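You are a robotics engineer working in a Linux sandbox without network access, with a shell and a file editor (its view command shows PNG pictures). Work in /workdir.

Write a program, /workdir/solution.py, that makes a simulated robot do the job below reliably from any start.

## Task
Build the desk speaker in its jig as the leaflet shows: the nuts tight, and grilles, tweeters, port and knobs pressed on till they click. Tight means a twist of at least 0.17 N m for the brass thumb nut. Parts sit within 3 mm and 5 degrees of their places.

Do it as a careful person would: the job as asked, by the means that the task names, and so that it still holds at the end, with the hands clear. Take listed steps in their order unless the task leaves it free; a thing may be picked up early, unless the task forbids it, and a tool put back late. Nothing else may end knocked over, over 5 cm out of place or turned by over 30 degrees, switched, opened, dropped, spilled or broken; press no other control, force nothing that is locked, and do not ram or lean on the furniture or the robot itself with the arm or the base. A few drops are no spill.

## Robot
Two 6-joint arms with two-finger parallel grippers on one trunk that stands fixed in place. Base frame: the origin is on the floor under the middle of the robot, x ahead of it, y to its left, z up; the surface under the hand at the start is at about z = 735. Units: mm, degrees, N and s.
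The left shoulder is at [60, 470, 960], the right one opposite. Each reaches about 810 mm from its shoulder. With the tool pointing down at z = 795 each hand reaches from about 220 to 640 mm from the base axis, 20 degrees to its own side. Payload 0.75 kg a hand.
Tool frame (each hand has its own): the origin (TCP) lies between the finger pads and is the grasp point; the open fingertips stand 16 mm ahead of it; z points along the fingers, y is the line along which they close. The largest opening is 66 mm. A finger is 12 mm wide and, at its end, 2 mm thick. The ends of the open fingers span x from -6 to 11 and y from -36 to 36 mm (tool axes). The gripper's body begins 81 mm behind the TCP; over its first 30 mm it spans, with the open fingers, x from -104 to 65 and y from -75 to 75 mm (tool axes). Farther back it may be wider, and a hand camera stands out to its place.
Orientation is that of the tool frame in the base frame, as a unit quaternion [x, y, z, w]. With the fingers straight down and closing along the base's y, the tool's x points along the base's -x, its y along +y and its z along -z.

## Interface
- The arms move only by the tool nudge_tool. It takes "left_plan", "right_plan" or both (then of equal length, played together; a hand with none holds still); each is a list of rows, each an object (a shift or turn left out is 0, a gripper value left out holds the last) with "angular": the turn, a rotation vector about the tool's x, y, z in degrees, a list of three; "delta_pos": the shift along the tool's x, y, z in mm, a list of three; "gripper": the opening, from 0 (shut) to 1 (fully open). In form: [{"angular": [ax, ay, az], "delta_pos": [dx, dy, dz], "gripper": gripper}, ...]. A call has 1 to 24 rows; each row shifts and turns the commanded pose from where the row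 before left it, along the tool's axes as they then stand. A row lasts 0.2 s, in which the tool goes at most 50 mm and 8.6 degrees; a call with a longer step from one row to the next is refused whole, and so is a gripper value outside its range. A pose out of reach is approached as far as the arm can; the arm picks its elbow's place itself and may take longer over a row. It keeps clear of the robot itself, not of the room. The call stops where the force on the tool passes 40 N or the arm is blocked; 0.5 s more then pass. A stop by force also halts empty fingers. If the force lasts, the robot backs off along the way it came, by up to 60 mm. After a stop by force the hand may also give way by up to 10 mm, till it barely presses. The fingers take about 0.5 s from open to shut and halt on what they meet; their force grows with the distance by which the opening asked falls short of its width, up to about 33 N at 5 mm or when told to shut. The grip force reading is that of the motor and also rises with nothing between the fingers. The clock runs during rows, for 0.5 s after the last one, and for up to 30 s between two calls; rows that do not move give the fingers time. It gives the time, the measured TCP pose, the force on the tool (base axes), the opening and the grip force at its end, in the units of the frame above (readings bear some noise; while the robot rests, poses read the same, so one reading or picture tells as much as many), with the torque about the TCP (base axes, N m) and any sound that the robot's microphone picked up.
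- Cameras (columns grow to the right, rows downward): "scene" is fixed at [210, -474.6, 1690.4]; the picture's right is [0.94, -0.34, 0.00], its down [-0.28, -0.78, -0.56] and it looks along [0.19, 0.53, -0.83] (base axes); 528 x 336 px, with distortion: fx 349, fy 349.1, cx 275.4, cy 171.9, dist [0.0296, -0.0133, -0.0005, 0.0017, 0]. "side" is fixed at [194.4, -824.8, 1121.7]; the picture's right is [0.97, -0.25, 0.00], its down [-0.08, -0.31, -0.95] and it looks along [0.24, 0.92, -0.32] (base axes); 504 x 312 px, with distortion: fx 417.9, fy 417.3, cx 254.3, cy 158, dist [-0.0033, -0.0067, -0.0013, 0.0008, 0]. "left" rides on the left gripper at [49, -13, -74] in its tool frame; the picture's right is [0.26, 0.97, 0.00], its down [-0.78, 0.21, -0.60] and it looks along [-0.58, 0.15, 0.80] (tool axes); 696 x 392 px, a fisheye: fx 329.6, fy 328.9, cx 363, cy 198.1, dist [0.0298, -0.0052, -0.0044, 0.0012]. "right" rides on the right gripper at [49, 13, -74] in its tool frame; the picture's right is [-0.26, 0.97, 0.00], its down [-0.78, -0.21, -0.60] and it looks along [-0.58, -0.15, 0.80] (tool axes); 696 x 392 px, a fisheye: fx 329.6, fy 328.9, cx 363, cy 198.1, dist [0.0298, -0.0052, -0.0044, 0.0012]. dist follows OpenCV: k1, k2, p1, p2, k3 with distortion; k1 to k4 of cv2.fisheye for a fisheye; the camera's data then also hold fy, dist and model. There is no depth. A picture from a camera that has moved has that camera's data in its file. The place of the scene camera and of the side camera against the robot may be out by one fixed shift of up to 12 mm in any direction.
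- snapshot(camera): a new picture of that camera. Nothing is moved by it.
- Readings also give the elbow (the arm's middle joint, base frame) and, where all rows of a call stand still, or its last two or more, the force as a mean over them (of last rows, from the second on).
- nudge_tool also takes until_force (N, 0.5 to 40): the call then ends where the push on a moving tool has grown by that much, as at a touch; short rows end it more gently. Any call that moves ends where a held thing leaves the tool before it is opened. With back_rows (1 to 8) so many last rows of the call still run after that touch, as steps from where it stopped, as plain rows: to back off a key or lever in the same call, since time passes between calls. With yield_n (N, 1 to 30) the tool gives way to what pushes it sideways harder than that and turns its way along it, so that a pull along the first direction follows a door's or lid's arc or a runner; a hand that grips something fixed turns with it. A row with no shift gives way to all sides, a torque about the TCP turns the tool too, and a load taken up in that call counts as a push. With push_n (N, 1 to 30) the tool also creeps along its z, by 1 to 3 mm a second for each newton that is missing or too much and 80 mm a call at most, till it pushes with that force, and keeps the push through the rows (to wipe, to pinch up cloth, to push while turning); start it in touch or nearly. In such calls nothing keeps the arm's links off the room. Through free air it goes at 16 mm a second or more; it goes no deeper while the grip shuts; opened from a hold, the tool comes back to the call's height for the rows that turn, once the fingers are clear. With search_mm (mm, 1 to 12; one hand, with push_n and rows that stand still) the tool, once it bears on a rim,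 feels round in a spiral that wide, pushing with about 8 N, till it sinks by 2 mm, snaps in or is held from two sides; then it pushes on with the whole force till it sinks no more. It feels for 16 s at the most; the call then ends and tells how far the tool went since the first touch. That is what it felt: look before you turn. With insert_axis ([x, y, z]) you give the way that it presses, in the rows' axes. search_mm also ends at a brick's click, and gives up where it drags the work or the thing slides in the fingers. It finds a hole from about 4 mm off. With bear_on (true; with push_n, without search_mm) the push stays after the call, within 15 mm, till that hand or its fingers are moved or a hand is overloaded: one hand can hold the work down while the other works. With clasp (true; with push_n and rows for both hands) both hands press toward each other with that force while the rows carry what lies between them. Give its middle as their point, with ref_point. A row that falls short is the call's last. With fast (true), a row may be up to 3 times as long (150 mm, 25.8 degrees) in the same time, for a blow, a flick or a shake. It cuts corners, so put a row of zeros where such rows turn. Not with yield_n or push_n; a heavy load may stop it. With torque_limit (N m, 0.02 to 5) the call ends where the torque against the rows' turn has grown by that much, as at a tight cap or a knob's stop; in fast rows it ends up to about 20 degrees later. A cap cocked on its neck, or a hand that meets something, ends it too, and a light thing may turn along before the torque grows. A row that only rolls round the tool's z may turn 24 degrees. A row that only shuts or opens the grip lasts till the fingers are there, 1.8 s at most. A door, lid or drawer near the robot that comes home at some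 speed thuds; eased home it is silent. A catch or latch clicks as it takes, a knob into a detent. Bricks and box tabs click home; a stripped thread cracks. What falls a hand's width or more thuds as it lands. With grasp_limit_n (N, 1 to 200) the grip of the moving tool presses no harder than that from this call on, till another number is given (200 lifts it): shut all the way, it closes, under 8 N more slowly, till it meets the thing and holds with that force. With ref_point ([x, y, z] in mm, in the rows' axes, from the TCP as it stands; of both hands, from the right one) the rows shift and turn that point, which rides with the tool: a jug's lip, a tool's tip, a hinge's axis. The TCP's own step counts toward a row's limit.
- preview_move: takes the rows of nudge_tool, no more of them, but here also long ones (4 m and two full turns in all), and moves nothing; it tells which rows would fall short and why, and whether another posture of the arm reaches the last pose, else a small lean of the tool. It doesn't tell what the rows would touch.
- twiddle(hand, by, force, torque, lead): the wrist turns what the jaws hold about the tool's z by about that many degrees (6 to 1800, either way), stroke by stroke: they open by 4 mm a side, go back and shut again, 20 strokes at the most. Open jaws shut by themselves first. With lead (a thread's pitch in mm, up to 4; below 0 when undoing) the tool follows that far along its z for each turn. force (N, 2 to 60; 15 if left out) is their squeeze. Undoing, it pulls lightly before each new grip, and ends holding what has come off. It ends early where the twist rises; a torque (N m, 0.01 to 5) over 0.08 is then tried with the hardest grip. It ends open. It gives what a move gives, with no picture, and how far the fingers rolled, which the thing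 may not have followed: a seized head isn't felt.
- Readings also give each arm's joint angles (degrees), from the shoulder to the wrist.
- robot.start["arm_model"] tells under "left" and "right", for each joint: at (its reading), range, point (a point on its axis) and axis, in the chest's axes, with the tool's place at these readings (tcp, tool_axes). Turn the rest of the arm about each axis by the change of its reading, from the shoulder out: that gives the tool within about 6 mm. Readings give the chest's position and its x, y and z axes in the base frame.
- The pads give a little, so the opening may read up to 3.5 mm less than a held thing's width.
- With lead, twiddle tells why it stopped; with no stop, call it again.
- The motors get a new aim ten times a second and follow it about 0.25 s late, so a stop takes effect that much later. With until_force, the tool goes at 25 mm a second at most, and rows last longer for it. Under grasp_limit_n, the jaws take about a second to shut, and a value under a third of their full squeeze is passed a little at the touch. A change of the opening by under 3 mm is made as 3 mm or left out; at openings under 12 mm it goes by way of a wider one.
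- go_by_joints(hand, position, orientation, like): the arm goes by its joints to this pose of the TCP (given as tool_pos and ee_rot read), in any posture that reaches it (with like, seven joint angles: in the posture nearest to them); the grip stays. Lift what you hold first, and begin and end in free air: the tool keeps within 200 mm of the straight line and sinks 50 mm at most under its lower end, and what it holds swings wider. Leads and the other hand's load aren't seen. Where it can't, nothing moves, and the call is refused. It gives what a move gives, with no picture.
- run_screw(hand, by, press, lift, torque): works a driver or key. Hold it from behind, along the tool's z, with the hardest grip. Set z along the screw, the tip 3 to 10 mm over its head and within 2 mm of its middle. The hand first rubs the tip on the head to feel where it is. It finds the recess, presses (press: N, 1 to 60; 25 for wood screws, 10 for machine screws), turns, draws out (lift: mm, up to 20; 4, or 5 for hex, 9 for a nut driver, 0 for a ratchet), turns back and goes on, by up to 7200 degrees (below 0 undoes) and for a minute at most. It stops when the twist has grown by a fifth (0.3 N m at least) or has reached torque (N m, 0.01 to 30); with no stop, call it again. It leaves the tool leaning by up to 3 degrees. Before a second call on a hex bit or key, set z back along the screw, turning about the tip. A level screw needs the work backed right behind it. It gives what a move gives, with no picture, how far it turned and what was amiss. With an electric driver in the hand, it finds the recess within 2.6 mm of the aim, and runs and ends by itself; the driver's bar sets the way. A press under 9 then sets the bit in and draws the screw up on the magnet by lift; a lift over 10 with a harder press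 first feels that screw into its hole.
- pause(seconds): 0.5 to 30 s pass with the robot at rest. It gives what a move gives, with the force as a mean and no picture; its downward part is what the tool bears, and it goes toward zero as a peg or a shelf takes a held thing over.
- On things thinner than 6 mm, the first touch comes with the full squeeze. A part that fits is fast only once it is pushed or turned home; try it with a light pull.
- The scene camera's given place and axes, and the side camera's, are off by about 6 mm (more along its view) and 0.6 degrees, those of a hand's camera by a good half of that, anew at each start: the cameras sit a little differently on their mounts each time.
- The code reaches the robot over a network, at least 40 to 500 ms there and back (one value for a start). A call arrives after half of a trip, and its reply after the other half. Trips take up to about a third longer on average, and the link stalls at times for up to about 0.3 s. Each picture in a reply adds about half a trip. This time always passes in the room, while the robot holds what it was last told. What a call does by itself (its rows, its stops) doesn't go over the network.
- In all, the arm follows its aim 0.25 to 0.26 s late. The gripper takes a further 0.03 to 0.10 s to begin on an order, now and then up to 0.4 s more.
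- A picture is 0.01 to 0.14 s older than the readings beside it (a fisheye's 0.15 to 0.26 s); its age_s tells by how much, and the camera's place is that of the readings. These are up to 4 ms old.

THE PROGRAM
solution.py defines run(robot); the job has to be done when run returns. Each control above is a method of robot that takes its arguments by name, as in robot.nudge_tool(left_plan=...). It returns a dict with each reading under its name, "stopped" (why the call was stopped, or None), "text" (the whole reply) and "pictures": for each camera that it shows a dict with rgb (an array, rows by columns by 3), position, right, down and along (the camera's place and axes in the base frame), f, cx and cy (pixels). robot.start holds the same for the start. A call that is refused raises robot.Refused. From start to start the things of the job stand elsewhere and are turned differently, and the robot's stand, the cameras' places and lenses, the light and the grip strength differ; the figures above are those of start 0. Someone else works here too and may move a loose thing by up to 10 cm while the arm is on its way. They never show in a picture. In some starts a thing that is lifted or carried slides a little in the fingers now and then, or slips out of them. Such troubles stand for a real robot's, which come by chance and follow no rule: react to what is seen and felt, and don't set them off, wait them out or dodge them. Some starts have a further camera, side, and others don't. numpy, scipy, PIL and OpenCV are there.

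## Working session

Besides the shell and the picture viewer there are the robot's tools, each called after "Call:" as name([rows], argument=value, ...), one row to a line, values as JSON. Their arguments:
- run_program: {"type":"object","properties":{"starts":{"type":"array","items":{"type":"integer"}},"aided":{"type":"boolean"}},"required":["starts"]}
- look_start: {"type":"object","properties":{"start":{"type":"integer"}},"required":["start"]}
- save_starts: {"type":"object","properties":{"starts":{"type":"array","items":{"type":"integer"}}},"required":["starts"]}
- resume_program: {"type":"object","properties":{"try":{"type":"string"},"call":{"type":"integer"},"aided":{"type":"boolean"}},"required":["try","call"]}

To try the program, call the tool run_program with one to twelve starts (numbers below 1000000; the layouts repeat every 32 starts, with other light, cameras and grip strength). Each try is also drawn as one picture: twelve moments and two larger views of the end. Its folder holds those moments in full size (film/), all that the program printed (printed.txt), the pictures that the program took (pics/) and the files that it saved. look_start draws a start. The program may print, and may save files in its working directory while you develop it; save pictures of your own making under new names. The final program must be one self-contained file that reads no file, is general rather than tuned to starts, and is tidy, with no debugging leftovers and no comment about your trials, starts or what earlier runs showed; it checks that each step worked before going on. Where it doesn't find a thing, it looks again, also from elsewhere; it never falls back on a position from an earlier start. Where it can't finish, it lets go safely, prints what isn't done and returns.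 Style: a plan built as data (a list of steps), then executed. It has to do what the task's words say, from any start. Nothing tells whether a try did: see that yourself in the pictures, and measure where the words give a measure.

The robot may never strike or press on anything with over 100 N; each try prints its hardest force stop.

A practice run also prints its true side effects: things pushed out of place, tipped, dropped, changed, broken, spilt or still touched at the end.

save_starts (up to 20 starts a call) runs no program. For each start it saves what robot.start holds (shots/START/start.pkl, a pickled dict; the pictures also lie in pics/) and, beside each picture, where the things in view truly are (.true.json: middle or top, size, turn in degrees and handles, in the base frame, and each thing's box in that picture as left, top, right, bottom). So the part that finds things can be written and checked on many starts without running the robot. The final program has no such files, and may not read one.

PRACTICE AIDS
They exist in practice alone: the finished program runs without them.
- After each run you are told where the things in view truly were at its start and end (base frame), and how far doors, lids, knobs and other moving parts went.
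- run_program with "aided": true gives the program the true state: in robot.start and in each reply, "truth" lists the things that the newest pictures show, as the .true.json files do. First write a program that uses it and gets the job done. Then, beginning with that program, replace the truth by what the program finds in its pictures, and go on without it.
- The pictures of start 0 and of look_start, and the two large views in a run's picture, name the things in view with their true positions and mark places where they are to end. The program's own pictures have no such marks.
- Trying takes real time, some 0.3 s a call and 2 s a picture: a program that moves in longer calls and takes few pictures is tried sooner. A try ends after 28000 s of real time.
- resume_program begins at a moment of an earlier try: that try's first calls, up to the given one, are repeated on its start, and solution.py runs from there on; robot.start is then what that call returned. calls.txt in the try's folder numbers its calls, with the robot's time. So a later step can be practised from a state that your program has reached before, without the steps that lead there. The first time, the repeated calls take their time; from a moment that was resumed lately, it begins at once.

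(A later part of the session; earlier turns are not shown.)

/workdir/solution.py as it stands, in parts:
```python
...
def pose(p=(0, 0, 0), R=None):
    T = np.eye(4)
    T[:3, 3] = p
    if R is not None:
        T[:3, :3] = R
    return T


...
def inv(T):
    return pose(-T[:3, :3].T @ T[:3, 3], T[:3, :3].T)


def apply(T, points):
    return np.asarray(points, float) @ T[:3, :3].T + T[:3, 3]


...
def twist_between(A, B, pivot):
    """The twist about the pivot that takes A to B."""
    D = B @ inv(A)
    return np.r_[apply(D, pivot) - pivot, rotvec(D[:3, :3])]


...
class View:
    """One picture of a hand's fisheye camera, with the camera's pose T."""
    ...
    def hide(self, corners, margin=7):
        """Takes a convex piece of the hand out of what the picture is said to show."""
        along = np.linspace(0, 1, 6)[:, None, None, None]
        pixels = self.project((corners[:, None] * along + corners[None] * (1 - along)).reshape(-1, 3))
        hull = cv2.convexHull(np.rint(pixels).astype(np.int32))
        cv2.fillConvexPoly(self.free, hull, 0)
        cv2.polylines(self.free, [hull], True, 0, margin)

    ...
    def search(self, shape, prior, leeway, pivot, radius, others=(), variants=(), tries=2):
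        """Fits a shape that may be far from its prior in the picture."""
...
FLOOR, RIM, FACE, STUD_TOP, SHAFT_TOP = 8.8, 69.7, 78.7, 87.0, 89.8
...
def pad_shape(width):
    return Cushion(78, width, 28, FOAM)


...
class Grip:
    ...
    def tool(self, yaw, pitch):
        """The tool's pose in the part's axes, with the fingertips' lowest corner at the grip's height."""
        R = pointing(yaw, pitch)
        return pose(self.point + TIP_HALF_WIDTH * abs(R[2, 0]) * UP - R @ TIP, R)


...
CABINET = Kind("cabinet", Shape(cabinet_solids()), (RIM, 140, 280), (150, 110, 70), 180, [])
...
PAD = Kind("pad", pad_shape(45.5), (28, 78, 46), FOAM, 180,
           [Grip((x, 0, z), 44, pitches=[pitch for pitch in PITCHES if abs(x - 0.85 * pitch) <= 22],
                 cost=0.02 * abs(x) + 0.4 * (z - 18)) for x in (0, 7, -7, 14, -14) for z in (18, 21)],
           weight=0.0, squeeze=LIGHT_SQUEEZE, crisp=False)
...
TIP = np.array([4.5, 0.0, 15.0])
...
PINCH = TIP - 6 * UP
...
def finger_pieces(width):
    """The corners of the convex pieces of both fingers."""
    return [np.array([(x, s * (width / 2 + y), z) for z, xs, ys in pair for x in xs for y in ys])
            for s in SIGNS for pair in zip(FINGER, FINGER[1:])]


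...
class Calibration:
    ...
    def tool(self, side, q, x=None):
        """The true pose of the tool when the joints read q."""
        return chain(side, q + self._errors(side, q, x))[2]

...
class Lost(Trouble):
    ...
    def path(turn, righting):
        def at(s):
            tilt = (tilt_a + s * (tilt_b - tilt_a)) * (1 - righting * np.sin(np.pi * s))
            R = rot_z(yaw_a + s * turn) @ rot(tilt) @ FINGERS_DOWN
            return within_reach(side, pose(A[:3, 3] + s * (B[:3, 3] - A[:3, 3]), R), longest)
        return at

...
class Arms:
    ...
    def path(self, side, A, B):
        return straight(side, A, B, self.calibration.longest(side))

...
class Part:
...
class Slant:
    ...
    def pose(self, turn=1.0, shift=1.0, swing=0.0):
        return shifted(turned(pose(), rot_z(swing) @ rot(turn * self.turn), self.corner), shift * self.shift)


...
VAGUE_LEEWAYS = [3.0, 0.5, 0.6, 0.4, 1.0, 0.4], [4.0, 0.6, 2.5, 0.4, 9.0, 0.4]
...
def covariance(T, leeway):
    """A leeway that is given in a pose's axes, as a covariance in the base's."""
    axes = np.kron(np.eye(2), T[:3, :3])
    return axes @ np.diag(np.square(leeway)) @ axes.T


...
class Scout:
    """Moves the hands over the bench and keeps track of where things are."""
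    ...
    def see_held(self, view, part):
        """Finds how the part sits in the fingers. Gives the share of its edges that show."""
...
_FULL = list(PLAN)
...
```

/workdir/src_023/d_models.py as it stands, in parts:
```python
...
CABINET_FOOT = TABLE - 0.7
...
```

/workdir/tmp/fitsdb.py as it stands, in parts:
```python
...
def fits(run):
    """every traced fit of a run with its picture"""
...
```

```bash
cd /workdir; sed -n 1,100p src/c_view.py; grep -n "def look" -B12 -A14 src/g_arms.py; grep -n "PAD\b\|def pad_shape" -A1 src/d_models.py; grep -n "def pad_shape" -A14 src/d_models.py; grep -n "^CABINET\|^def cabinet" -A16 src/d_models.py | head -70
```

```text
# ---------------------------------------------------------------------------------------------
# Pictures, and fitting shapes to their edges
# ---------------------------------------------------------------------------------------------

WIDEST_SEARCH = 50  # pixels


class Fit:
    """A fitted pose: how well it is pinned down, and what share of its edges was found."""

    def __init__(self, T, information=None, share=0.0, count=0):
        self.T, self.information, self.share, self.count = T, information, share, count


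class View:
    """One picture of a hand's fisheye camera, with the camera's pose T."""

    def __init__(self, picture, T):
        self.T = T
        self.image = cv2.GaussianBlur(picture["rgb"].astype(np.float32), (0, 0), 0.7)
        self.focal = np.array([picture["f"], picture.get("fy", picture["f"])])
        self.centre = np.array([picture["cx"], picture["cy"]])
        self.dist = np.asarray(picture["dist"], float)
        self.size = np.array(self.image.shape[1::-1])
        self.free = np.zeros(self.image.shape[:2], np.uint8)
        cv2.circle(self.free, tuple(int(c) for c in self.centre), int(1.08 * self.focal[0]), 1, -1)
        self.free[:3] = self.free[-3:] = self.free[:, :3] = self.free[:, -3:] = 0

    @property
    def eye(self):
        return self.T[:3, 3]

    @cached_property
    def slopes(self):
        """How the colours change along the rows and the columns, with a margin round the picture."""
        soft = cv2.GaussianBlur(self.image, (0, 0), 1.5)
        scale = (self.free / (np.linalg.norm(soft, axis=2) + 60))[..., None].astype(np.float32)
        slopes = np.dstack([np.gradient(soft, axis=1) * scale, np.gradient(soft, axis=0) * scale])
        return np.pad(slopes, [(WIDEST_SEARCH, WIDEST_SEARCH)] * 2 + [(0, 0)])

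    def _bent(self, angle):
        return angle * np.polyval(np.r_[self.dist[::-1], 1], angle ** 2)

    def project(self, points):
        local = (points - self.eye) @ self.T[:3, :3]
        radius = np.maximum(np.hypot(local[..., 0], local[..., 1]), 1e-9)
        angle = np.arctan2(radius, local[..., 2])
        bent = np.where(angle < 1.4, self._bent(angle), angle + 0.1)
        return self.centre + self.focal * local[..., :2] * (bent / radius)[..., None]

    def rays(self, pixels):
        flat = (np.asarray(pixels, float) - self.centre) / self.focal
        bent = np.maximum(np.linalg.norm(flat, axis=-1), 1e-9)
        angle = bent
        for _ in range(4):
            angle = angle + bent - self._bent(angle)
        local = np.concatenate([flat * (np.sin(angle) / bent)[..., None], np.cos(angle)[..., None]], -1)
        return local @ self.T[:3, :3].T

    def sample(self, pixels, image=None):
        image = self.image if image is None else image
        grid = np.asarray(pixels, np.float32).reshape(len(pixels), -1, 2)
        values = cv2.remap(image, grid, None, cv2.INTER_LINEAR, borderMode=cv2.BORDER_REPLICATE)
        return values.reshape(np.shape(pixels)[:-1] + image.shape[2:])

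    def shows(self, pixels):
        u = np.clip(np.rint(pixels), 0, self.size - 1).astype(int)
        return self.free[u[..., 1], u[..., 0]] > 0

    def hide(self, corners, margin=7):
        """Takes a convex piece of the hand out of what the picture is said to show."""
        along = np.linspace(0, 1, 6)[:, None, None, None]
        pixels = self.project((corners[:, None] * along + corners[None] * (1 - along)).reshape(-1, 3))
        hull = cv2.convexHull(np.rint(pixels).astype(np.int32))
        cv2.fillConvexPoly(self.free, hull, 0)
        cv2.polylines(self.free, [hull], True, 0, margin)

    def normals(self, points, tangents):
        pixels = self.project(points)
        along = unit(self.project(points + 0.1 * tangents) - pixels)
        return pixels, np.c_[-along[:, 1], along[:, 0]]

    def edge_offsets(self, pixels, normals, steps, reach):
        """How far along its normal each edge lies in the picture, and how marked it is."""
        offsets = np.arange(-reach - 1.5, reach + 1.6, 0.5)
        line = pixels[:, None] + offsets[None, :, None] * normals[:, None]
        aside = np.c_[normals[:, 1], -normals[:, 0]][:, None]
        profile = sum(self.sample(line + k * aside) for k in (-1.2, 0, 1.2)) / 3
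        change = profile[:, 2:] - profile[:, :-2]
        size = np.linalg.norm(change, axis=2)
        agreement = np.einsum("nkc,nc->nk", change, steps) / (size + 1e-3) + ~steps.any(1)[:, None]
        slope = size * np.clip(0.25 + 1.5 * agreement, 0, 1) * self.shows(line[:, 1:-1])
        middle = slope[:, 1:-1]
        peak = (middle >= slope[:, :-2]) & (middle > slope[:, 2:])
        marked = middle / (np.linalg.norm(profile[:, 2:-2], axis=2) + 60)
        merit = np.minimum(marked, 0.1) * peak * np.exp(-0.8 * (offsets[2:-2] / reach) ** 2)
        i, k = np.arange(len(pixels)), merit.argmax(1)
        a, b, c = slope[i, k], slope[i, k + 1], slope[i, k + 2]
        fine = np.clip(0.25 * (c - a) / np.maximum(2 * b - a - c, 1e-6), -0.3, 0.3)
242-            for force in np.linspace(last, 0, int(last / 5) + 2)[1:]:
243-                motion.to(here, -force * UP, point)
244-            self.play(motion.rest(1))
245-        return self.snaps > snaps
246-
247-    def snapshot(self, side):
248-        """A picture of a hand's camera, with the joint readings. The hand has to be at rest."""
249-        try:
250-            return dict(self.robot.snapshot(camera=side)["pictures"][side], joints=self.joints(side))
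251-        except self.robot.Refused as refusal:
252-            raise Trouble(f"no picture: {refusal}") from refusal
253-
254:    def look(self, side, picture=None):
255-        return HandView(self.calibration, side, picture or self.snapshot(side), self.width(side))
256-
257-
258-class HandView(View):
259-    """A picture with the joint readings that it was taken at, and with the fingers masked."""
260-
261-    def __init__(self, calibration, side, picture, width):
262-        self.side, self.q = side, picture["joints"]
263-        super().__init__(picture, calibration.camera(side, self.q))
264-        self.tool = calibration.tool(side, self.q)
265-        for corners in finger_pieces(width):
266-            self.hide(apply(self.tool, corners))
267-        self.gains = white_balance(self)
268-
61:def pad_shape(width):
62-    return Cushion(78, width, 28, FOAM)
--
146:PAD = Kind("pad", pad_shape(45.5), (28, 78, 46), FOAM, 180,
147-           [Grip((x, 0, z), 44, pitches=[pitch for pitch in PITCHES if abs(x - 0.85 * pitch) <= 22],
61:def pad_shape(width):
62-    return Cushion(78, width, 28, FOAM)
63-
64-
65-FULL_SQUEEZE, LIGHT_SQUEEZE = 200, 6
66-OUTWARD_PITCHES = (0, 8, 16, 20, 24, 28, 32, 40)
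67-PITCHES = OUTWARD_PITCHES + (-10, -20, -30)
68-TOPPLED_PITCHES = (-38, -30, -20, -10, 0, 12, 24, 34, 44)
69-
70-
71-class Grip:
72-    """Where the fingertips go on a part, how the hand may be turned there, and what counts against it."""
73-
74-    def __init__(self, point, width, yaws=(0,), pitches=PITCHES, cost=0.0):
75-        self.point, self.width, self.cost = np.array(point, float), width, cost
11:CABINET_FOOT = TABLE - 0.7
12-FLOOR, RIM, FACE, STUD_TOP, SHAFT_TOP = 8.8, 69.7, 78.7, 87.0, 89.8
13-END_WALL = 135.5
14-SIGNS = (1, -1)
15-STUDS = [(-50, 120), (50, 120), (-50, -120), (50, -120)]
16-
17-
18:def cabinet_solids():
19-    solids = [box((-61, 61), (-131, 131), (0, FLOOR), (200, 160, 110), False)]
20-    solids += [cylinder(x, y, (RIM, STUD_TOP), 5, SILVER) for x, y in STUDS]
21-    for s in SIGNS:
22-        solids += [box((s * 61, s * 70), (-140, 140), (0, RIM), WALNUT),
23-                   box((-61, 61), (s * 131, s * 140), (0, RIM), WALNUT),
24-                   box((s * 60.99, s * 61), (-131, 131), (FLOOR, FLOOR + 0.01), WALNUT),
25-                   box((-61, 61), (s * 130.99, s * 131), (FLOOR, FLOOR + 0.01), WALNUT),
26-                   cylinder(16, s * 21, (FLOOR, 17.7), 4, (170, 115, 20)),
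27-                   box((-48.2, -3.8), (s * 33.9, s * 36.7), (FLOOR, 16.3), BLACK),
28-                   box((-48.2, -45.4), (s * 14.4, s * 36.7), (FLOOR, 16.3), BLACK),
29-                   box((-6.6, -3.8), (s * 14.4, s * 36.7), (FLOOR, 16.3), BLACK)]
30-        for u in SIGNS:
31-            solids += [box((u * 39.3, u * 61), (s * 109.3, s * 131), (FLOOR, RIM), PLY)]
32-            solids += [box((u * 55.1, u * 61), (s * 42 + k * 3.4, s * 42 + k * 8.5), (FLOOR, 66.9), PLY)
33-                       for k in SIGNS]
34-    return solids
--
124:CABINET = Kind("cabinet", Shape(cabinet_solids()), (RIM, 140, 280), (150, 110, 70), 180, [])
125-CLOSED_CABINET = Shape(closed_cabinet_solids())
126-# One finger goes into the port's hole. The more it slants, the farther forward it goes, and the worse it holds.
127-BAFFLE = Kind("baffle", Shape(baffle_solids()), (9, 140, 280), PLY, 360,
128-              [Grip((-53.8, s * pitch / 5, pitch / 20 - 1), 32.5, (s * 90,), (pitch,), 0.012 * pitch ** 2)
129-               for s in SIGNS for pitch in range(0, 37, 4)], foot=TABLE + 20, weight=2.0)
130-# By one of its shafts the amplifier can be held from any side on which the other is out of the fingers' way.
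131-SHAFT_GRIPS = [Grip(rot_z(yaw) @ (3, 0, 0) + (8, s * 16, 63), 6, (yaw,), (26, 30, 34, 38, 42, 46), 8.0)
132-               for s in SIGNS for yaw in range(-90 * s - 105, -90 * s + 106, 15)]
133-AMPLIFIER = Kind("amplifier", Shape(amplifier_solids(), 2.0, plain=True), (1.6, 44.4, 56.8), (70, 125, 85), 360,
134-                 [Grip((8, 0, 12), 47.4, (0, 180)), Grip((4, 0, 17), 47.4, (0, 180), cost=0.8),
135-                  Grip((8, 0, 62), 38, (0, 180), cost=3.5), *SHAFT_GRIPS])
136-BATTERY = Kind("battery", Shape([box(span(0, 34.7), span(0, 63.2), (1, 18.3), BLUE),
137-                                 box(span(0, 16.4), span(0, 50.8), (18.3, 18.6), WHITE)], 2.0),
138-               (17, 37, 66), (100, 150, 210), 180,
139-               [Grip((0, y, z), 37, (90,), cost=0.03 * abs(y) + 0.2 * (z - 9))
140-                for y in (0, 10, -10, 20, -20, 26, -26) for z in (9, 12)], weight=0.9)
```

```bash
cd /workdir/tmp; cat > p4.py <<'EOF'
"""collects the low look of each first pad placement"""
import pickle,numpy as np,sys,re,glob,os
def nums(s): return np.array([float(x) for x in re.findall(r'-?\d+\.?\d*',s)])
OUT=[]
for d in sorted(sum((glob.glob(f'/workdir/runs/{r}_start*/') for r in sys.argv[1:]),[])):
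    if not os.path.exists(d+'log.pkl'): continue
    A=pickle.load(open(d+'log.pkl','rb')); L=[e for e in A if 'name' in e]
    files=sorted((f for f in glob.glob(d+'pics/*.png') if not os.path.basename(f).startswith('000')),key=lambda f:int(os.path.basename(f).split('_')[0]))
    snaps=[i+1 for i,e in enumerate(L) if e['name']=='snapshot']
    if len(snaps)!=len(files): print('files',d,len(snaps),len(files)); 
    F=dict(zip(snaps,files)); fits={(e['call'],e['fit']):e for e in A if 'fit' in e}
    tr=[l.split() for l in open(d+'trace.txt')]; tr=[w for w in tr if w and w[0].isdigit()]
    leg=None
    for w in tr:
        n=int(w[0])
        if w[2]=='LEG': leg=w if w[3]=='pad' and w[5]=='bed_down' else None; k=None; low=None; up=None
        elif leg and w[2]=='held': up=n
        elif leg and w[2]=='settle': k=n; res=nums(' '.join(w[3:]))
        elif leg and w[2]=='host' and k and not low: low=n; lowtw=nums(' '.join(w[3:]))
        elif leg and w[2]=='seated' and low and low<n:
            off=nums(' '.join(w[7:])); seat=nums(' '.join(leg[9:]))[4:6]; side=leg[6]
            def P(j):
                c=[np.array(t['centre']+[t['tilt']],float) for t in L[j-1].get('reply',{}).get('truth',[]) if 'pad' in t['name'] and np.linalg.norm(t['centre'][:2]-seat)<20]
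                return c[0] if c else np.full(4,np.nan)
            def look(j):
                return dict(file=F[j],pic=L[j-1]['reply']['pictures'][side],width=L[j-2]['reply'][side+'_width'],fits={t:fits[j,t] for t in ('held','host','seated') if (j,t) in fits},pad=P(j-1) if j!=n else P(j),
                   div=[t['centre'] for t in L[j-1]['reply'].get('truth',[]) if 'divider' in t['name']])
            OUT.append(dict(run=d.split('/')[-2],side=side,pitch=int(leg[7]),up=look(up),low=look(low),after=look(n),off=off,res=res,lowtw=lowtw,last=P(k),call=low))
            leg=None
print(len(OUT)); pickle.dump(OUT,open('padlow.pkl','wb'))
EOF
python p4.py 020 021 022 023
cat > p5.py <<'EOF'
import pickle,numpy as np,sys,cv2
src=open('/workdir/solution.py').read(); exec(compile(src,'sol','exec'))
np.set_printoptions(suppress=True,precision=2,linewidth=220)
D=pickle.load(open('padlow.pkl','rb')); part_,of=int(sys.argv[1]),int(sys.argv[2])
def view_of(e):
    f=next(iter(e['fits'].values())); v=View(dict(e['pic'],rgb=cv2.imread(e['file'])[...,::-1].copy()),f['cam']); v.tool=f['tool']
    for c in finger_pieces(e['width']): v.hide(apply(v.tool,c))
    return v
R=[]
for i,e in list(enumerate(D))[part_::of]:
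    up,low=e['up'],e['low']; G=inv(up['fits']['held']['poses'][0])@up['fits']['held']['tool']; C=up['fits']['host']['poses'][0]
    v=view_of(low); T=v.tool@inv(G); s=np.sign((inv(C)@T)[1,3]); seat=pose((0,84.4 if s>0 else -84,FLOOR))
    others=[(st.kind.shape,C@st.seat) for st in _FULL[:4+(s>0)]]; shape=pad_shape(low['width']+.75)
    old=low['fits']['host']['poses'][0]
    oth=others+[(shape,T)]
    fit=v.search(CABINET.shape,C,[2.5,2.5,1.5,.7,.7,1.],apply(v.tool,TIP),20,oth)
    pads=apply(v.tool,PINCH); kept=v.fit(shape,T,covariance(T,VAGUE_LEEWAYS[0]),pads,(),(8,5,3,2))
    mid=lambda Cc,Tp:(apply(inv(Cc),apply(Tp,PAD.middle))-apply(seat,PAD.middle))[:2]
    true=e['off'][:2]+(.35,-.3)-(e['after']['pad']-low['pad'])[:2]
    R.append(dict(i=i,s=s,pitch=e['pitch'],true=true,up=mid(C,T),old=mid(old,T),new=mid(fit.T,T),new2=mid(fit.T,kept.T),share=fit.share,count=fit.count,oshare=e['lowtw'][0],ocount=e['lowtw'][1],kshare=kept.share,kcount=kept.count,
       rel=(e['after']['pad']-e['last'])[:2],off=e['off'][:2],res=e['res'][:2]))
pickle.dump(R,open(f'p5_{part_}.pkl','wb'))
EOF
time (OMP_NUM_THREADS=1 python p5.py 0 2 & OMP_NUM_THREADS=1 python p5.py 1 2; wait)
cat > p6.py <<'EOF'
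import pickle,numpy as np
np.set_printoptions(suppress=True,precision=2,linewidth=220)
R=sum((pickle.load(open(f'p5_{k}.pkl','rb')) for k in (0,1)),[]); R=[r for r in R if np.isfinite(r['true']).all() and np.abs(r['true']).max()<8]
g=lambda Q,k:np.array([r[k] for r in Q])
for s in (-1,1):
  for nm,f in (('flat',lambda p:p<=14),('slant',lambda p:p>14)):
    Q=[r for r in R if r['s']==s and f(r['pitch'])]
    if not Q: continue
    print(s,nm,len(Q),'share/count old %.2f %d new %.2f %d held %.2f %d'%tuple(g(Q,k).mean() for k in('oshare','ocount','share','count','kshare','kcount')),'release',np.nanmean(g(Q,'rel'),0),np.nanstd(g(Q,'rel'),0),'off',g(Q,'off').mean(0),g(Q,'off').std(0))
    for k in ('up','old','new','new2'): E=g(Q,'true')-g(Q,k); print('   ',k,E.mean(0),E.std(0))
for r in R:
    if r['pitch']>14: print(r['i'],r['s'],r['pitch'],*[r['true']-r[k] for k in ('up','old','new','new2')],'%.2f %d'%(r['share'],r['count']),r['rel'],r['off'])
EOF
python p6.py
```

```text
95
-1 flat 36 share/count old 0.57 117 new 0.63 183 held 0.72 62 release [-0.28  0.47] [0.56 0.69] off [-0.51 -0.4 ] [0.85 0.77]
    up [0.03 0.16] [0.75 0.58]
    old [0.02 0.19] [0.76 0.47]
    new [-0.04  0.23] [0.72 0.51]
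    new2 [-0.11  0.15] [0.76 0.49]
-1 slant 11 share/count old 0.59 181 new 0.67 179 held 0.67 49 release [0.09 0.36] [0.79 0.64] off [ 0.61 -0.65] [1.26 1.28]
    up [0.87 0.02] [1.78 1.16]
    old [ 0.57 -0.11] [1.63 0.87]
    new [ 0.5  -0.26] [1.5  0.92]
    new2 [-0.14 -0.31] [1.21 0.87]
1 flat 48 share/count old 0.57 94 new 0.60 173 held 0.80 71 release [-0.25 -0.54] [0.75 0.61] off [-0.37  0.27] [0.97 0.65]
    up [ 0.36 -0.36] [0.91 0.44]
    old [ 0.33 -0.5 ] [1.42 0.49]
    new [ 0.17 -0.4 ] [0.87 0.38]
    new2 [ 0.15 -0.44] [0.78 0.38]
0 -1.0 24 [2.29 0.42] [ 2.69 -0.78] [ 2.29 -0.47] [-1.07  0.39] 0.69 198 [0. 1.] [ 2.64 -0.81]
14 -1.0 24 [-1.25  1.59] [-1.34  1.05] [-1.32  0.99] [-2.12  0.93] 0.73 238 [0. 0.] [-0.39 -0.73]
16 -1.0 16 [-0.05  0.22] [-0.19 -0.47] [-0.09 -0.33] [-0.05 -0.4 ] 0.73 217 [0. 1.] [-0.46  0.02]
22 -1.0 24 [ 0.14 -1.14] [-0.99 -0.26] [-0.6  -0.55] [-0.45 -0.39] 0.62 139 [0. 0.] [-1.64 -1.02]
31 -1.0 24 [-0.37 -2.48] [-0.66 -1.81] [-0.17 -2.42] [-0.18 -2.37] 0.69 148 [2. 0.] [ 1.77 -3.45]
37 -1.0 24 [3.16 1.33] [2.69 0.53] [2.8  0.41] [2.27 0.43] 0.75 228 [0. 1.] [1.73 0.2 ]
45 -1.0 24 [-0.46 -1.24] [-0.43 -0.66] [-0.67 -1.01] [-0.57 -0.88] 0.59 142 [0. 0.] [-0.19 -0.89]
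59 -1.0 24 [-1.84 -0.06] [-1.4   0.14] [-1.69  0.09] [-1.74  0.18] 0.63 128 [ 1. -1.] [ 0.22 -1.29]
63 -1.0 24 [2.17 1.06] [1.12 0.35] [0.98 0.48] [0.93 0.28] 0.69 188 [-1.  0.] [-0.18 -1.28]
71 -1.0 28 [ 2.09 -0.04] [ 1.93 -0.67] [ 1.94 -0.8 ] [ 0.9  -0.88] 0.74 239 [0. 1.] [ 1.66 -0.05]
87 -1.0 24 [3.66 0.53] [2.86 1.35] [2.02 0.72] [ 0.55 -0.74] 0.55 113 [-1.  1.] [1.58 2.11]
real	0m6.957s
user	0m12.915s
sys	0m0.280s
```

```bash
cd /workdir/tmp; sed -n 146,150p ../src/d_models.py; grep -n "RELEASE_SLACK\b.*=\|PICK_SLACK.*=" ../src/*.py | head -3; cat build.py; cat > p5.py <<'EOF'
import pickle,numpy as np,sys,cv2
src=open('/workdir/solution.py').read(); exec(compile(src,'sol','exec'))
trace=trace_fit=lambda *a:None
np.set_printoptions(suppress=True,precision=2,linewidth=220)
D=pickle.load(open('padlow.pkl','rb')); part_,of=int(sys.argv[1]),int(sys.argv[2])
def view_of(e):
    f=next(iter(e['fits'].values())); v=View(dict(e['pic'],rgb=cv2.imread(e['file'])[...,::-1].copy()),f['cam']); v.tool=f['tool']
    for c in finger_pieces(e['width']): v.hide(apply(v.tool,c))
    return v
class O: pass
R=[]
for i,e in list(enumerate(D))[part_::of]:
    up,low=e['up'],e['low']; G=inv(up['fits']['held']['poses'][0])@up['fits']['held']['tool']; C=up['fits']['host']['poses'][0]
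    v=view_of(low); T=v.tool@inv(G); s=np.sign((inv(C)@T)[1,3]); seat=pose((0,84.4 if s>0 else -84,FLOOR))
    others=[(st.kind.shape,C@st.seat) for st in _FULL[:4+(s>0)]]; shape=pad_shape(low['width']+.75)
    old=low['fits']['host']['poses'][0]
    oth=others+[(shape,T)]
    fit=v.search(CABINET.shape,C,[2.5,2.5,1.5,.7,.7,1.],apply(v.tool,TIP),20,oth)
    pads=apply(v.tool,PINCH)
    mid=lambda Cc,Tp:(apply(inv(Cc),apply(Tp,PAD.middle))-apply(seat,PAD.middle))[:2]
    true=e['off'][:2]+(.35,-.3)-(e['after']['pad']-low['pad'])[:2]
    V=dict(old=mid(old,T),new=mid(fit.T,T))
    sc=O(); sc.hold=O(); sc.hold.G=G; sc.hold.side=0; sc.arms=O(); sc.arms.width=lambda s:low['width']; p=Part(PAD,T); sh=Scout.see_held(sc,v,p); V['see_held']=mid(fit.T,p.T)
    for nm,lw in dict(tight=VAGUE_LEEWAYS[0],z=[3,.5,2,.4,1,.4],zt=[3,.5,2,.4,3,.4],t=[3,.5,.6,.4,3,.4],loose=VAGUE_LEEWAYS[1],free=[3,1.5,2,1.5,3,1.5]).items():
        k=v.fit(shape,T,covariance(T,lw),pads,(),(8,5,3,2)); V[nm]=mid(fit.T,k.T)
        if nm=='tight': kept=k
    dz=apply(inv(fit.T),apply(kept.T,PAD.middle))[2]-(low['pad'][2]-CABINET_FOOT); tl=twist_between(fit.T,kept.T,pads)[3:]
    R.append(dict(i=i,s=s,pitch=e['pitch'],true=true,V=V,share=fit.share,count=fit.count,kshare=kept.share,kcount=kept.count,dz=dz,tl=tl,ttilt=low['pad'][3],width=low['width'],side=e['side'],
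       rel=(e['after']['pad']-e['last'])[:2],off=e['off'][:2],res=e['res'][:2]))
pickle.dump(R,open(f'p5_{part_}.pkl','wb'))
EOF
time (OMP_NUM_THREADS=1 python p5.py 0 2 & OMP_NUM_THREADS=1 python p5.py 1 2; wait)
cat > p6.py <<'EOF'
import pickle,numpy as np
np.set_printoptions(suppress=True,precision=2,linewidth=220)
R=sum((pickle.load(open(f'p5_{k}.pkl','rb')) for k in (0,1)),[]); R=[r for r in R if np.isfinite(r['true']).all() and np.abs(r['true']).max()<8]
g=lambda Q,k:np.array([r[k] for r in Q])
for s in (-1,1):
  for nm,f in (('flat',lambda p:p<=14),('slant',lambda p:p>14)):
    Q=[r for r in R if r['s']==s and f(r['pitch'])]
    if not Q: continue
    print(s,nm,len(Q),'dz',g(Q,'dz').mean().round(2),g(Q,'dz').std().round(2),'min share',g(Q,'share').min().round(2),g(Q,'count').min(),'res',g(Q,'res').mean(0),g(Q,'res').std(0))
    for k in Q[0]['V']: E=g(Q,'true')-np.array([r['V'][k] for r in Q]); print('   ',k,E.mean(0),E.std(0),np.abs(E).max(0))
for r in R:
    if r['pitch']>14: print(r['i'],r['pitch'],*[r['true']-r['V'][k] for k in ('new','tight','see_held')],'%.2f %d held %.2f %d dz %.1f'%(r['share'],r['count'],r['kshare'],r['kcount'],r['dz']),r['tl'],r['ttilt'],r['width'])
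EOF
python p6.py
```

```text
PAD = Kind("pad", pad_shape(45.5), (28, 78, 46), FOAM, 180,
           [Grip((x, 0, z), 44, pitches=[pitch for pitch in PITCHES if abs(x - 0.85 * pitch) <= 22],
                 cost=0.02 * abs(x) + 0.4 * (z - 18)) for x in (0, 7, -7, 14, -14) for z in (18, 21)],
           weight=0.0, squeeze=LIGHT_SQUEEZE, crisp=False)
NUT = round_kind("nut", [cylinder(0, 0, (0, 3.3), 14, BRASS), cylinder(0, 0, (3.3, 12.4), 24.6, BRASS),
../src/i_plan.py:6:PICK_SLACK, RELEASE_SLACK = 11.0, 6.0
"""build.py [final] [start:steps ...]"""
import sys,glob,pickle,re,ast
src=''.join(open(f).read() for f in sorted(glob.glob('/workdir/src/[a-z]_*.py')))
if sys.argv[1:2]==['final']:
    lines=src.split('\n'); drop=set()
    for n in ast.walk(ast.parse(src)):
        if isinstance(n,ast.Expr) and isinstance(n.value,ast.Call) and getattr(n.value.func,'id','').startswith('trace'): drop|=set(range(n.lineno-1,n.end_lineno))
    src='\n'.join(l for i,l in enumerate(lines) if i not in drop)
else:
    steps={}
    for a in sys.argv[1:]:
        s,l,*v=a.split(':'); st=pickle.load(open(f'/workdir/shots/{s}/start.pkl','rb')) if s!='x' else {'left_tool_pos':(0,0,0)}
        steps[tuple(round(v) for v in st['left_tool_pos'])]=([int(i) for i in l.split(',') if i] if l!='all' else list(range(20)),v)
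    src+=open('/workdir/tmp/devtail.py').read()+f'\n\n_STEPS = {steps}\n'
compile(src,'solution.py','exec'); open('/workdir/solution.py','w').write(src)
-1 flat 36 dz -1.56 0.73 min share 0.47 131 res [-0.01 -0.01] [0.31 0.42]
    old [0.02 0.19] [0.76 0.47] [1.96 1.4 ]
    new [-0.04  0.23] [0.72 0.51] [1.63 1.56]
    see_held [-0.07  0.14] [0.81 0.5 ] [1.85 1.49]
    tight [-0.11  0.15] [0.76 0.49] [1.85 1.49]
    z [-0.05  0.14] [0.84 0.49] [2.5  1.48]
    zt [0.   0.12] [0.86 0.44] [2.51 1.08]
    t [-0.1   0.15] [0.77 0.49] [1.99 1.48]
    loose [0.14 0.08] [1.03 0.51] [3.58 1.47]
    free [0.16 0.05] [1.03 0.52] [3.74 1.65]
-1 slant 11 dz -1.17 0.88 min share 0.55 113 res [ 0.1  -0.03] [0.41 0.34]
    old [ 0.57 -0.11] [1.63 0.87] [2.86 1.81]
    new [ 0.5  -0.26] [1.5  0.92] [2.8  2.42]
    see_held [-0.58 -0.17] [1.1  1.05] [2.12 2.37]
    tight [-0.14 -0.31] [1.21 0.87] [2.27 2.37]
    z [-0.14 -0.27] [1.21 0.9 ] [2.23 2.36]
    zt [ 0.04 -0.21] [1.39 0.9 ] [2.29 2.34]
    t [ 0.04 -0.25] [1.37 0.87] [2.25 2.37]
    loose [-0.14 -0.3 ] [1.21 0.96] [2.31 2.36]
    free [-0.02 -0.37] [1.38 1.01] [2.44 2.36]
1 flat 48 dz -1.51 0.52 min share 0.52 139 res [ 0.08 -0.03] [0.34 0.34]
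    old [ 0.33 -0.5 ] [1.42 0.49] [7.97 1.78]
    new [ 0.17 -0.4 ] [0.87 0.38] [3.41 1.34]
    see_held [ 0.1  -0.44] [0.7  0.38] [3.02 1.26]
    tight [ 0.15 -0.44] [0.78 0.38] [3.02 1.26]
    z [ 0.11 -0.44] [0.71 0.38] [3.07 1.25]
    zt [ 0.13 -0.44] [0.71 0.38] [3.09 1.26]
    t [ 0.14 -0.44] [0.74 0.38] [3.04 1.26]
    loose [ 0.13 -0.44] [0.71 0.38] [3.1  1.26]
    free [ 0.17 -0.41] [0.75 0.4 ] [3.08 1.22]
0 24 [ 2.29 -0.47] [-1.07  0.39] [-1.58  0.68] 0.69 198 held 0.63 46 dz -1.5 [ 4.   -1.48  0.56] 4.0 36.5
14 24 [-1.32  0.99] [-2.12  0.93] [-2.12  0.93] 0.73 238 held 0.68 53 dz -3.2 [ 4.39 -0.21 -0.  ] 4.0 36.6
16 16 [-0.09 -0.33] [-0.05 -0.4 ] [-0.05 -0.4 ] 0.73 217 held 0.65 55 dz -0.2 [ 4.13  0.28 -0.1 ] 4.0 36.6
22 24 [-0.6  -0.55] [-0.45 -0.39] [-0.45 -0.39] 0.62 139 held 0.66 51 dz -1.7 [ 3.91  0.68 -0.31] 5.0 36.5
31 24 [-0.17 -2.42] [-0.18 -2.37] [-0.18 -2.37] 0.69 148 held 0.78 54 dz -1.1 [ 3.8   0.86 -0.31] 4.0 35.9
37 24 [2.8  0.41] [2.27 0.43] [-2.09  1.75] 0.75 228 held 0.65 51 dz 0.1 [ 4.31 -0.29  0.  ] 4.0 36.6
45 24 [-0.67 -1.01] [-0.57 -0.88] [-0.57 -0.88] 0.59 142 held 0.74 58 dz -1.9 [4.33 0.82 0.3 ] 5.0 36.9
59 24 [-1.69  0.09] [-1.74  0.18] [-1.74  0.18] 0.63 128 held 0.54 40 dz -1.5 [ 3.56  0.51 -0.25] 4.0 35.5
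63 24 [0.98 0.48] [0.93 0.28] [0.93 0.28] 0.69 188 held 0.75 48 dz -0.6 [4.23 0.2  0.18] 4.0 35.0
71 28 [ 1.94 -0.8 ] [ 0.9  -0.88] [ 0.9  -0.88] 0.74 239 held 0.59 41 dz -0.9 [ 4.28  0.78 -0.38] 4.0 36.6
87 24 [2.02 0.72] [ 0.55 -0.74] [ 0.55 -0.74] 0.55 113 held 0.64 45 dz -0.4 [4.47 0.5  0.4 ] 4.0 36.5
real	0m11.098s
user	0m21.512s
sys	0m0.239s
```

```bash
cd /workdir/tmp; grep -n "def finger_pieces" -B12 -A22 ../src/*.py | cut -d: -f2- | cut -c1-170 | sed 's/^[^ ]*py-//' | head -60; grep -n "^DIVIDER" -A4 ../src/d_models.py; grep -n "class Hold" -A22 ../src/i_plan.py; cat p2.py | head -40; grep -n "class ToppledKind" -A32 ../src/d_models.py; grep -n "^TWEETER" -A5 ../src/d_models.py
```

```text
182-FULL_OPENING = 66.0
183-TIP = np.array([4.5, 0.0, 15.0])
184-TIP_HALF_WIDTH = 5.0
185-PINCH = TIP - 6 * UP
 z, its two ends along x, and its two faces outward of the opening.
187-FINGER = [(14.3, (-0.5, 9.5), (0.0, 1.8)), (-38.0, (-19.0, 20.1), (4.8, 22.9)),
188-          (-50.0, (-23.5, 28.0), (5.0, 36.0)), (-81.0, (-34.0, 30.0), (6.0, 38.0))]
 two ends as x and z, and the span along y.
190-HAND_FACES = [((-32, -81), (34, -81), (-75, 75)), ((-32, -105), (-104, -98), (-25, 25)),
191-              ((34, -86), (57, -69), (-30, 1)), ((57, -69), (76, -85), (-30, 1))]
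192-
193-
194:def finger_pieces(width):
195-    """The corners of the convex pieces of both fingers."""
196-    return [np.array([(x, s * (width / 2 + y), z) for z, xs, ys in pair for x in xs for y in ys])
])]
198-
199-

201-    """The dark outline of the open fingers, as a hand's own camera sees it."""
202-

2]
205-        lines = [((x1[0], y1[0], z1), (x0[0], y0[0], z0), 18), ((x0[0], y0[0], z0), (x0[1], y0[0], z0), 4),
206-                 ((x0[1], y0[1] * 0.7, z0), (x1[1], y1[1], z1), 22)]
207-        rows = []


210-                start, end = ((np.add(p, (0, width / 2, 0))) * (1, s, 1) for p in (start, end))
-1, None]
212-                rows.append(np.c_[start + along * (end - start), np.tile(-s * unit(end - start), (count, 1))])
213-        self.rows = np.vstack(rows)
214-

216-        return self.rows, unit(np.ones((len(self.rows), 3)))
142:DIVIDER = Kind("divider", Shape([box(span(0, 120), span(0, 5.35), (0, 60), PLY)], 2.0, plain=True),
143-               (60, 120.8, 6), PLY, 180,
144-               [Grip((-30, 0, z), 6, pitches=OUTWARD_PITCHES, cost=0.1 * (z - 35)) for z in (35, 43)],
145-               foot=TABLE + 5, crisp=False)
146-PAD = Kind("pad", pad_shape(45.5), (28, 78, 46), FOAM, 180,
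50:class Hold:
51-    """A hand on a part. G is the tool's pose in the part's axes; stroke is how far it can turn the part in its seat."""
52-
53-    def __init__(self, side, grip, turn):
54-        self.side, self.grip, self.pitch, self.stroke = side, grip, turn[1], 0
55-        self.G = self.planned = grip.tool(*turn)
56-        self.cost = grip.cost + 0.05 * max(self.pitch, -2 * self.pitch)
57-
58-
59-class Leg:
60-    """One carry, to a step's seat. At each end the part counts as turned within its symmetry as the hold needs."""
61-
62-    def __init__(self, cost, hold=None, step=None, first_turn=None, last_turn=None):
63-        self.cost, self.hold, self.step, self.first_turn, self.last_turn = cost, hold, step, first_turn, last_turn
64-
65-
66-def posture_cost(side, T, longest, lowest):
67-    """What it counts against a pose that the arm is near its limits there."""
68-    spare = longest - stretch(side, T)
69-    x, y, _ = apply(T, HAND_CORNERS).T
70-    if spare < 2 or np.any((x < SHOULDER_MOUNT[0]) & (np.abs(y) > SHOULDER_MOUNT[1])):
71-        return np.inf
72-    _, lift, elbow, roll, bend, spin = joints_of(side, T)
"""pad corrections, sub-step by sub-step"""
import pickle,numpy as np,sys,re,glob
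np.set_printoptions(suppress=True,precision=1,linewidth=220)
def nums(s): return np.array([float(x) for x in re.findall(r'-?\d+\.?\d*',s)])
rows=[]
for d in sorted(sum((glob.glob(f'/workdir/runs/{r}_start*/') for r in sys.argv[1:]),[])):
    L=[e for e in pickle.load(open(d+'log.pkl','rb')) if 'name' in e]
    tr=[l.split() for l in open(d+'trace.txt')]; tr=[w for w in tr if w and w[0].isdigit()]
    cur=None
    for w in tr:
        n=int(w[0])
        if w[2]=='LEG':
            cur=None; leg=w if w[3]=='pad' and w[5]=='bed_down' else None
        elif w[2]=='seated' and w[3]=='pad' and leg:
            off=nums(' '.join(w[7:]))
            if cur and 'settle' in cur:
                seat=nums(' '.join(leg[9:]))[4:6]; side=leg[6]
                def P(j):
                    c=[np.array(t['centre']+[t['tilt']],float) for t in L[j-1].get('reply',{}).get('truth',[]) if 'pad' in t['name'] and np.linalg.norm(t['centre'][:2]-seat)<20]
                    return c[0] if c else np.full(4,np.nan)
                H=lambda j:np.array(L[j-1]['reply'][side+'_tool_pos'])
                s,k=cur['shut'],cur['settle']
                rows.append(np.r_[cur['off'][:2],(P(s-1)-P(cur['n']))[:2],(P(s)-P(s-1))[:2],(H(s)-H(s-1))[:2],(P(k)-P(s))[:2]-(H(k)-H(s))[:2],P(k)[3],cur['res'][:3],(P(n)-P(k))[:2],off[:2]])
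                r=rows[-1]; print(d[-13:-1].replace('_start','-')[-7:],side[0],leg[7],'%+d'%np.sign(seat[1]-np.mean([t['centre'][1] for t in L[n-1]['reply']['truth'] if 'divider' in t['name']] or [0])),'off',r[:2],'down',r[2:4],'shut',r[4:6],'hand',r[6:8],'carry',r[8:10],'tilt',r[10],'res',r[11:14],'rel',r[14:16],'new',r[16:18]) if d.count(sys.argv[-1]+'_') else 0
            cur=dict(n=n,off=off)
        elif cur is not None and w[2]=='shut': cur['shut']=n
        elif cur is not None and w[2]=='settle' and 'shut' in cur: cur['settle']=n; cur['res']=nums(' '.join(w[3:]))
R=np.array(rows); print(len(R),'\nmean',np.nanmean(R,0),'\nsd  ',np.nanstd(R,0))
102:class ToppledKind(Kind):
103-    """A round part as it lies on its side or on its top. The fingers take it across its widest rim, or by its ends."""
104-
105-    def __init__(self, kind, tilt):
106-        shape, width, grips = Toppled(kind.shape, tilt), kind.size[0], []
107-        pinch = apply(shape.P, (kind.grips[0].point + kind.level * UP) / 2)
108-        for yaw, pitch in product((0, 180), TOPPLED_PITCHES):
109-            R = pointing(yaw, pitch)
110-            point = pinch + R @ (TIP - PINCH) - TIP_HALF_WIDTH * abs(R[2, 0]) * UP
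111-            grips.append(Grip((*point[:2], max(point[2], 1.5)), width, (yaw,), (pitch,)))
112-        if 80 < tilt < 100:
113-            grips.append(Grip((0, 0, width / 2 - 5), 2 * shape.high[0], (90, -90)))
114-        size, period = ((width,), 15) if tilt == 180 else (2 * shape.high[:2], 360)
115-        super().__init__(f"toppled {kind.name}", shape, (pinch[2], *size), kind.colour, period, grips)
116-        self.tilt = tilt
117-
118-
119-def round_kind(name, solids, level, diameter, colour, grip_height, plain=False, **more):
120-    return Kind(name, Shape(solids, 1.5, plain), (level, diameter), colour, 15,
121-                [Grip((0, 0, grip_height), diameter)], **more)
122-
123-
124-CABINET = Kind("cabinet", Shape(cabinet_solids()), (RIM, 140, 280), (150, 110, 70), 180, [])
125-CLOSED_CABINET = Shape(closed_cabinet_solids())
126-# One finger goes into the port's hole. The more it slants, the farther forward it goes, and the worse it holds.
127-BAFFLE = Kind("baffle", Shape(baffle_solids()), (9, 140, 280), PLY, 360,
128-              [Grip((-53.8, s * pitch / 5, pitch / 20 - 1), 32.5, (s * 90,), (pitch,), 0.012 * pitch ** 2)
129-               for s in SIGNS for pitch in range(0, 37, 4)], foot=TABLE + 20, weight=2.0)
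130-# By one of its shafts the amplifier can be held from any side on which the other is out of the fingers' way.
131-SHAFT_GRIPS = [Grip(rot_z(yaw) @ (3, 0, 0) + (8, s * 16, 63), 6, (yaw,), (26, 30, 34, 38, 42, 46), 8.0)
132-               for s in SIGNS for yaw in range(-90 * s - 105, -90 * s + 106, 15)]
133-AMPLIFIER = Kind("amplifier", Shape(amplifier_solids(), 2.0, plain=True), (1.6, 44.4, 56.8), (70, 125, 85), 360,
134-                 [Grip((8, 0, 12), 47.4, (0, 180)), Grip((4, 0, 17), 47.4, (0, 180), cost=0.8),
160:TWEETER = round_kind("tweeter", [cylinder(0, 0, (0, 10.5), 23, BLACK), cylinder(0, 0, (10.5, 19), 32.3, SILVER),
161-                                 spot(0, 0, 19, 21.4, DOME), cylinder(0, 0, (19, 24), 8, DOME, False)],
162-                     19, 32.3, (130, 130, 130), 11.5, rim=27)
163-PORT = round_kind("port", [cylinder(0, 0, (0, 35.4), 27.4, BLACK), cylinder(0, 0, (35.4, 42.1), 39, (50, 48, 46)),
164-                           spot(0, 0, 42.1, 26.9, (12, 12, 12)), spot(0, 0, -0.02, 23, (12, 12, 12))],
165-                  42.1, 39, BLACK, 35.5, rim=31)
```

```bash
cd /workdir; grep -nE "LOST|look for|strays|LEG tw|TROUBLE" runs/023_start145/trace.txt | tail -42 | cut -c1-230; sed -n 1,210p src/i_plan.py | grep -n "def righting\|def toppled\|tip_down\|kind.tilt" 
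```

```text
898:1167 2532s look for tweeter [492.0 251.5 734.3] 0.33 (66 [618.2 233.5 734.8] -20.72)
899:1170 2542s strays [(0.53, 66, [338.0, 160.0, 735.0]), (0.45, 66, [343.0, 162.0, 735.0]), (0.44, 66, [339.0, 159.0, 735.0]), (0.44, 66, [339.0, 159.0, 735.0])]
900:1170 2542s look for tweeter [362.0 251.5 734.3] 0.53 (66 [337.9 159.7 735.1] -61.46)
901:1173 2550s strays [(0.41, 66, [334.0, 157.0, 736.0]), (0.4, 66, [335.0, 157.0, 735.0]), (0.39, 66, [333.0, 156.0, 736.0]), (0.37, 66, [339.0, 158.0, 735.0])]
902:1173 2550s look for tweeter [337.9 159.7 735.1] 0.41 (66 [334.5 156.9 735.5] -63.07)
903:1176 2559s strays [(0.39, 66, [694.0, 420.0, 735.0]), (0.37, 66, [694.0, 421.0, 735.0]), (0.36, 66, [688.0, 417.0, 735.0]), (0.36, 66, [688.0, 417.0, 735.0])]
904:1176 2559s look for tweeter [622.0 471.5 734.3] 0.39 (66 [694.5 420.3 735.0] 26.47)
905:1179 2566s strays [(0.21, 66, [685.0, 437.0, 735.0]), (0.21, 66, [686.0, 411.0, 735.0]), (0.21, 66, [686.0, 416.0, 735.0]), (0.21, 66, [686.0, 444.0, 735.0])]
906:1179 2566s look for tweeter [694.5 420.3 735.0] 0.21 (66 [685.5 436.7 735.1] -4.81)
907:1182 2574s strays [(0.28, 66, [644.0, 538.0, 735.0]), (0.28, 66, [654.0, 538.0, 735.0]), (0.24, 66, [409.0, 538.0, 735.0]), (0.21, 66, [410.0, 538.0, 735.0])]
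908:1182 2574s look for tweeter [492.0 471.5 734.3] 0.28 (66 [643.9 537.6 734.7] 90.09)
909:1185 2582s strays [(0.26, 66, [422.0, 555.0, 735.0]), (0.25, 66, [433.0, 555.0, 735.0]), (0.18, 66, [413.0, 555.0, 735.0]), (0.17, 66, [413.0, 555.0, 735.0])]
910:1185 2582s look for tweeter [362.0 471.5 734.3] 0.26 (66 [421.9 555.0 735.2] -6.48)
911:1188 2590s strays [(0.33, 66, [513.0, -121.0, 735.0]), (0.3, 66, [513.0, -121.0, 735.0]), (0.29, 66, [533.0, -121.0, 735.0]), (0.29, 66, [499.0, -120.0, 735.0])]
912:1188 2590s look for tweeter [662.4 -157.4 735.0] 0.33 (66 [512.9 -121.0 734.8] 89.72)
913:1191 2600s strays [(0.21, 66, [547.0, -121.0, 735.0]), (0.18, 66, [553.0, -119.0, 735.0]), (0.18, 66, [532.0, -62.0, 813.0]), (0.18, 180, [533.0, -57.0, 812.0])]
914:1191 2600s look for tweeter [512.9 -121.0 734.8] 0.21 (66 [546.7 -120.8 735.1] 78.61)
915:1194 2611s strays [(0.3, 66, [721.0, -129.0, 735.0]), (0.28, 66, [716.0, -208.0, 735.0]), (0.27, 66, [715.0, -209.0, 735.0]), (0.26, 180, [726.0, -130.0, 735.0])]
916:1194 2611s look for tweeter [732.4 -157.4 735.0] 0.30 (66 [721.5 -129.4 735.3] -53.88)
917:1197 2624s strays [(0.42, 66, [710.0, -12.0, 735.0]), (0.4, 66, [711.0, -11.0, 735.0]), (0.3, 66, [548.0, -124.0, 735.0]), (0.28, 66, [726.0, -35.0, 736.0])]
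918:1197 2624s look for tweeter [592.4 -157.4 735.0] 0.42 (66 [710.0 -11.9 735.1] -15.22)
919:1200 2634s strays [(0.39, 66, [702.0, 0.0, 735.0]), (0.38, 66, [702.0, -0.0, 735.0]), (0.37, 66, [702.0, -0.0, 735.0]), (0.37, 66, [702.0, -1.0, 735.0])]
920:1200 2634s look for tweeter [710.0 -11.9 735.1] 0.39 (66 [702.1 0.14 735.0] 3.02)
921:1200 2634s LOST tweeter it is out of reach
922:1205 2651s strays [(0.3, 66, [736.0, -52.0, 736.0]), (0.29, 66, [736.0, -52.0, 736.0]), (0.28, 66, [728.0, -57.0, 735.0]), (0.27, 66, [732.0, -61.0, 735.0])]
923:1205 2651s look for tweeter [702.1 0.14 735.0] 0.30 (66 [736.1 -52.2 735.6] 142.91)
924:1208 2662s strays [(0.39, 66, [718.0, 67.0, 735.0]), (0.32, 66, [719.0, 67.0, 735.0]), (0.31, 66, [719.0, 65.0, 735.0]), (0.3, 66, [708.0, 18.0, 735.0])]
925:1208 2662s look for tweeter [772.1 0.14 735.0] 0.39 (66 [718.0 66.9 735.2] -79.20)
926:1211 2668s strays [(0.36, 66, [719.0, 70.0, 735.0]), (0.34, 66, [719.0, 80.0, 736.0]), (0.26, 66, [709.0, 53.0, 735.0]), (0.24, 66, [681.0, 84.0, 735.0])]
927:1211 2668s look for tweeter [718.0 66.9 735.2] 0.36 (66 [718.8 69.6 735.3] -87.93)
928:1214 2676s strays [(0.34, 66, [680.0, 171.0, 735.0]), (0.32, 180, [725.0, 79.0, 735.0]), (0.32, 66, [680.0, 170.0, 735.0]), (0.31, 66, [680.0, 172.0, 735.0])]
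929:1214 2676s look for tweeter [632.1 0.14 735.0] 0.34 (66 [680.2 171.1 735.0] -7.65)
930:1217 2688s strays [(0.22, 66, [697.0, 190.0, 735.0]), (0.22, 66, [691.0, 161.0, 735.0]), (0.22, 180, [704.0, 189.0, 735.0]), (0.22, 180, [704.0, 186.0, 735.0])]
931:1217 2688s look for tweeter [622.0 31.5 734.3] 0.22 (66 [697.3 190.0 735.1] -5.78)
932:1221 2704s strays [(0.29, 66, [508.0, -123.0, 735.0]), (0.29, 66, [565.0, -123.0, 735.0]), (0.29, 66, [508.0, -123.0, 735.0]), (0.29, 66, [508.0, -123.0, 735.0])]
933:1221 2704s look for tweeter [622.0 -188.5 734.3] 0.29 (66 [507.9 -122.5 734.9] 90.47)
934:1225 2719s strays [(0.22, 66, [448.0, -58.0, 735.0]), (0.2, 66, [449.0, -60.0, 735.0]), (0.19, 66, [447.0, 27.0, 735.0]), (0.18, 66, [452.0, -59.0, 735.0])]
935:1225 2719s look for tweeter [492.0 31.5 734.3] 0.22 (66 [448.0 -58.3 735.0] -22.02)
936:1228 2731s strays [(0.3, 66, [690.0, 407.0, 735.0]), (0.29, 66, [690.0, 405.0, 735.0]), (0.29, 66, [690.0, 406.0, 735.0]), (0.29, 66, [690.0, 320.0, 735.0])]
937:1228 2731s look for tweeter [622.0 251.5 734.3] 0.30 (66 [689.8 406.9 735.1] 2.38)
938:1232 2745s strays [(0.5, 66, [520.0, -122.0, 735.0]), (0.46, 66, [513.0, -123.0, 735.0]), (0.45, 66, [516.0, -123.0, 735.0]), (0.43, 66, [506.0, -123.0, 735.0])]
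939:1232 2745s look for tweeter [492.0 -188.5 734.3] 0.50 (66 [519.5 -122.5 734.9] 90.41)
178:    def righting(self):
183:        wanted = min(kind.tilt - LEFT_TILT, TOPPLED_PITCHES[-1] - TOPPLED_PITCHES[0])
186:            raised = kind.shape.resting(kind.tilt - min(wanted, room)) @ inv(kind.shape.P)
191:                    step = Step(kind, inv(self.bench.cabinet) @ T @ raised, finish="tip_down", hover=(0, 0, 14))
197:        if self.kind.tilt:
```

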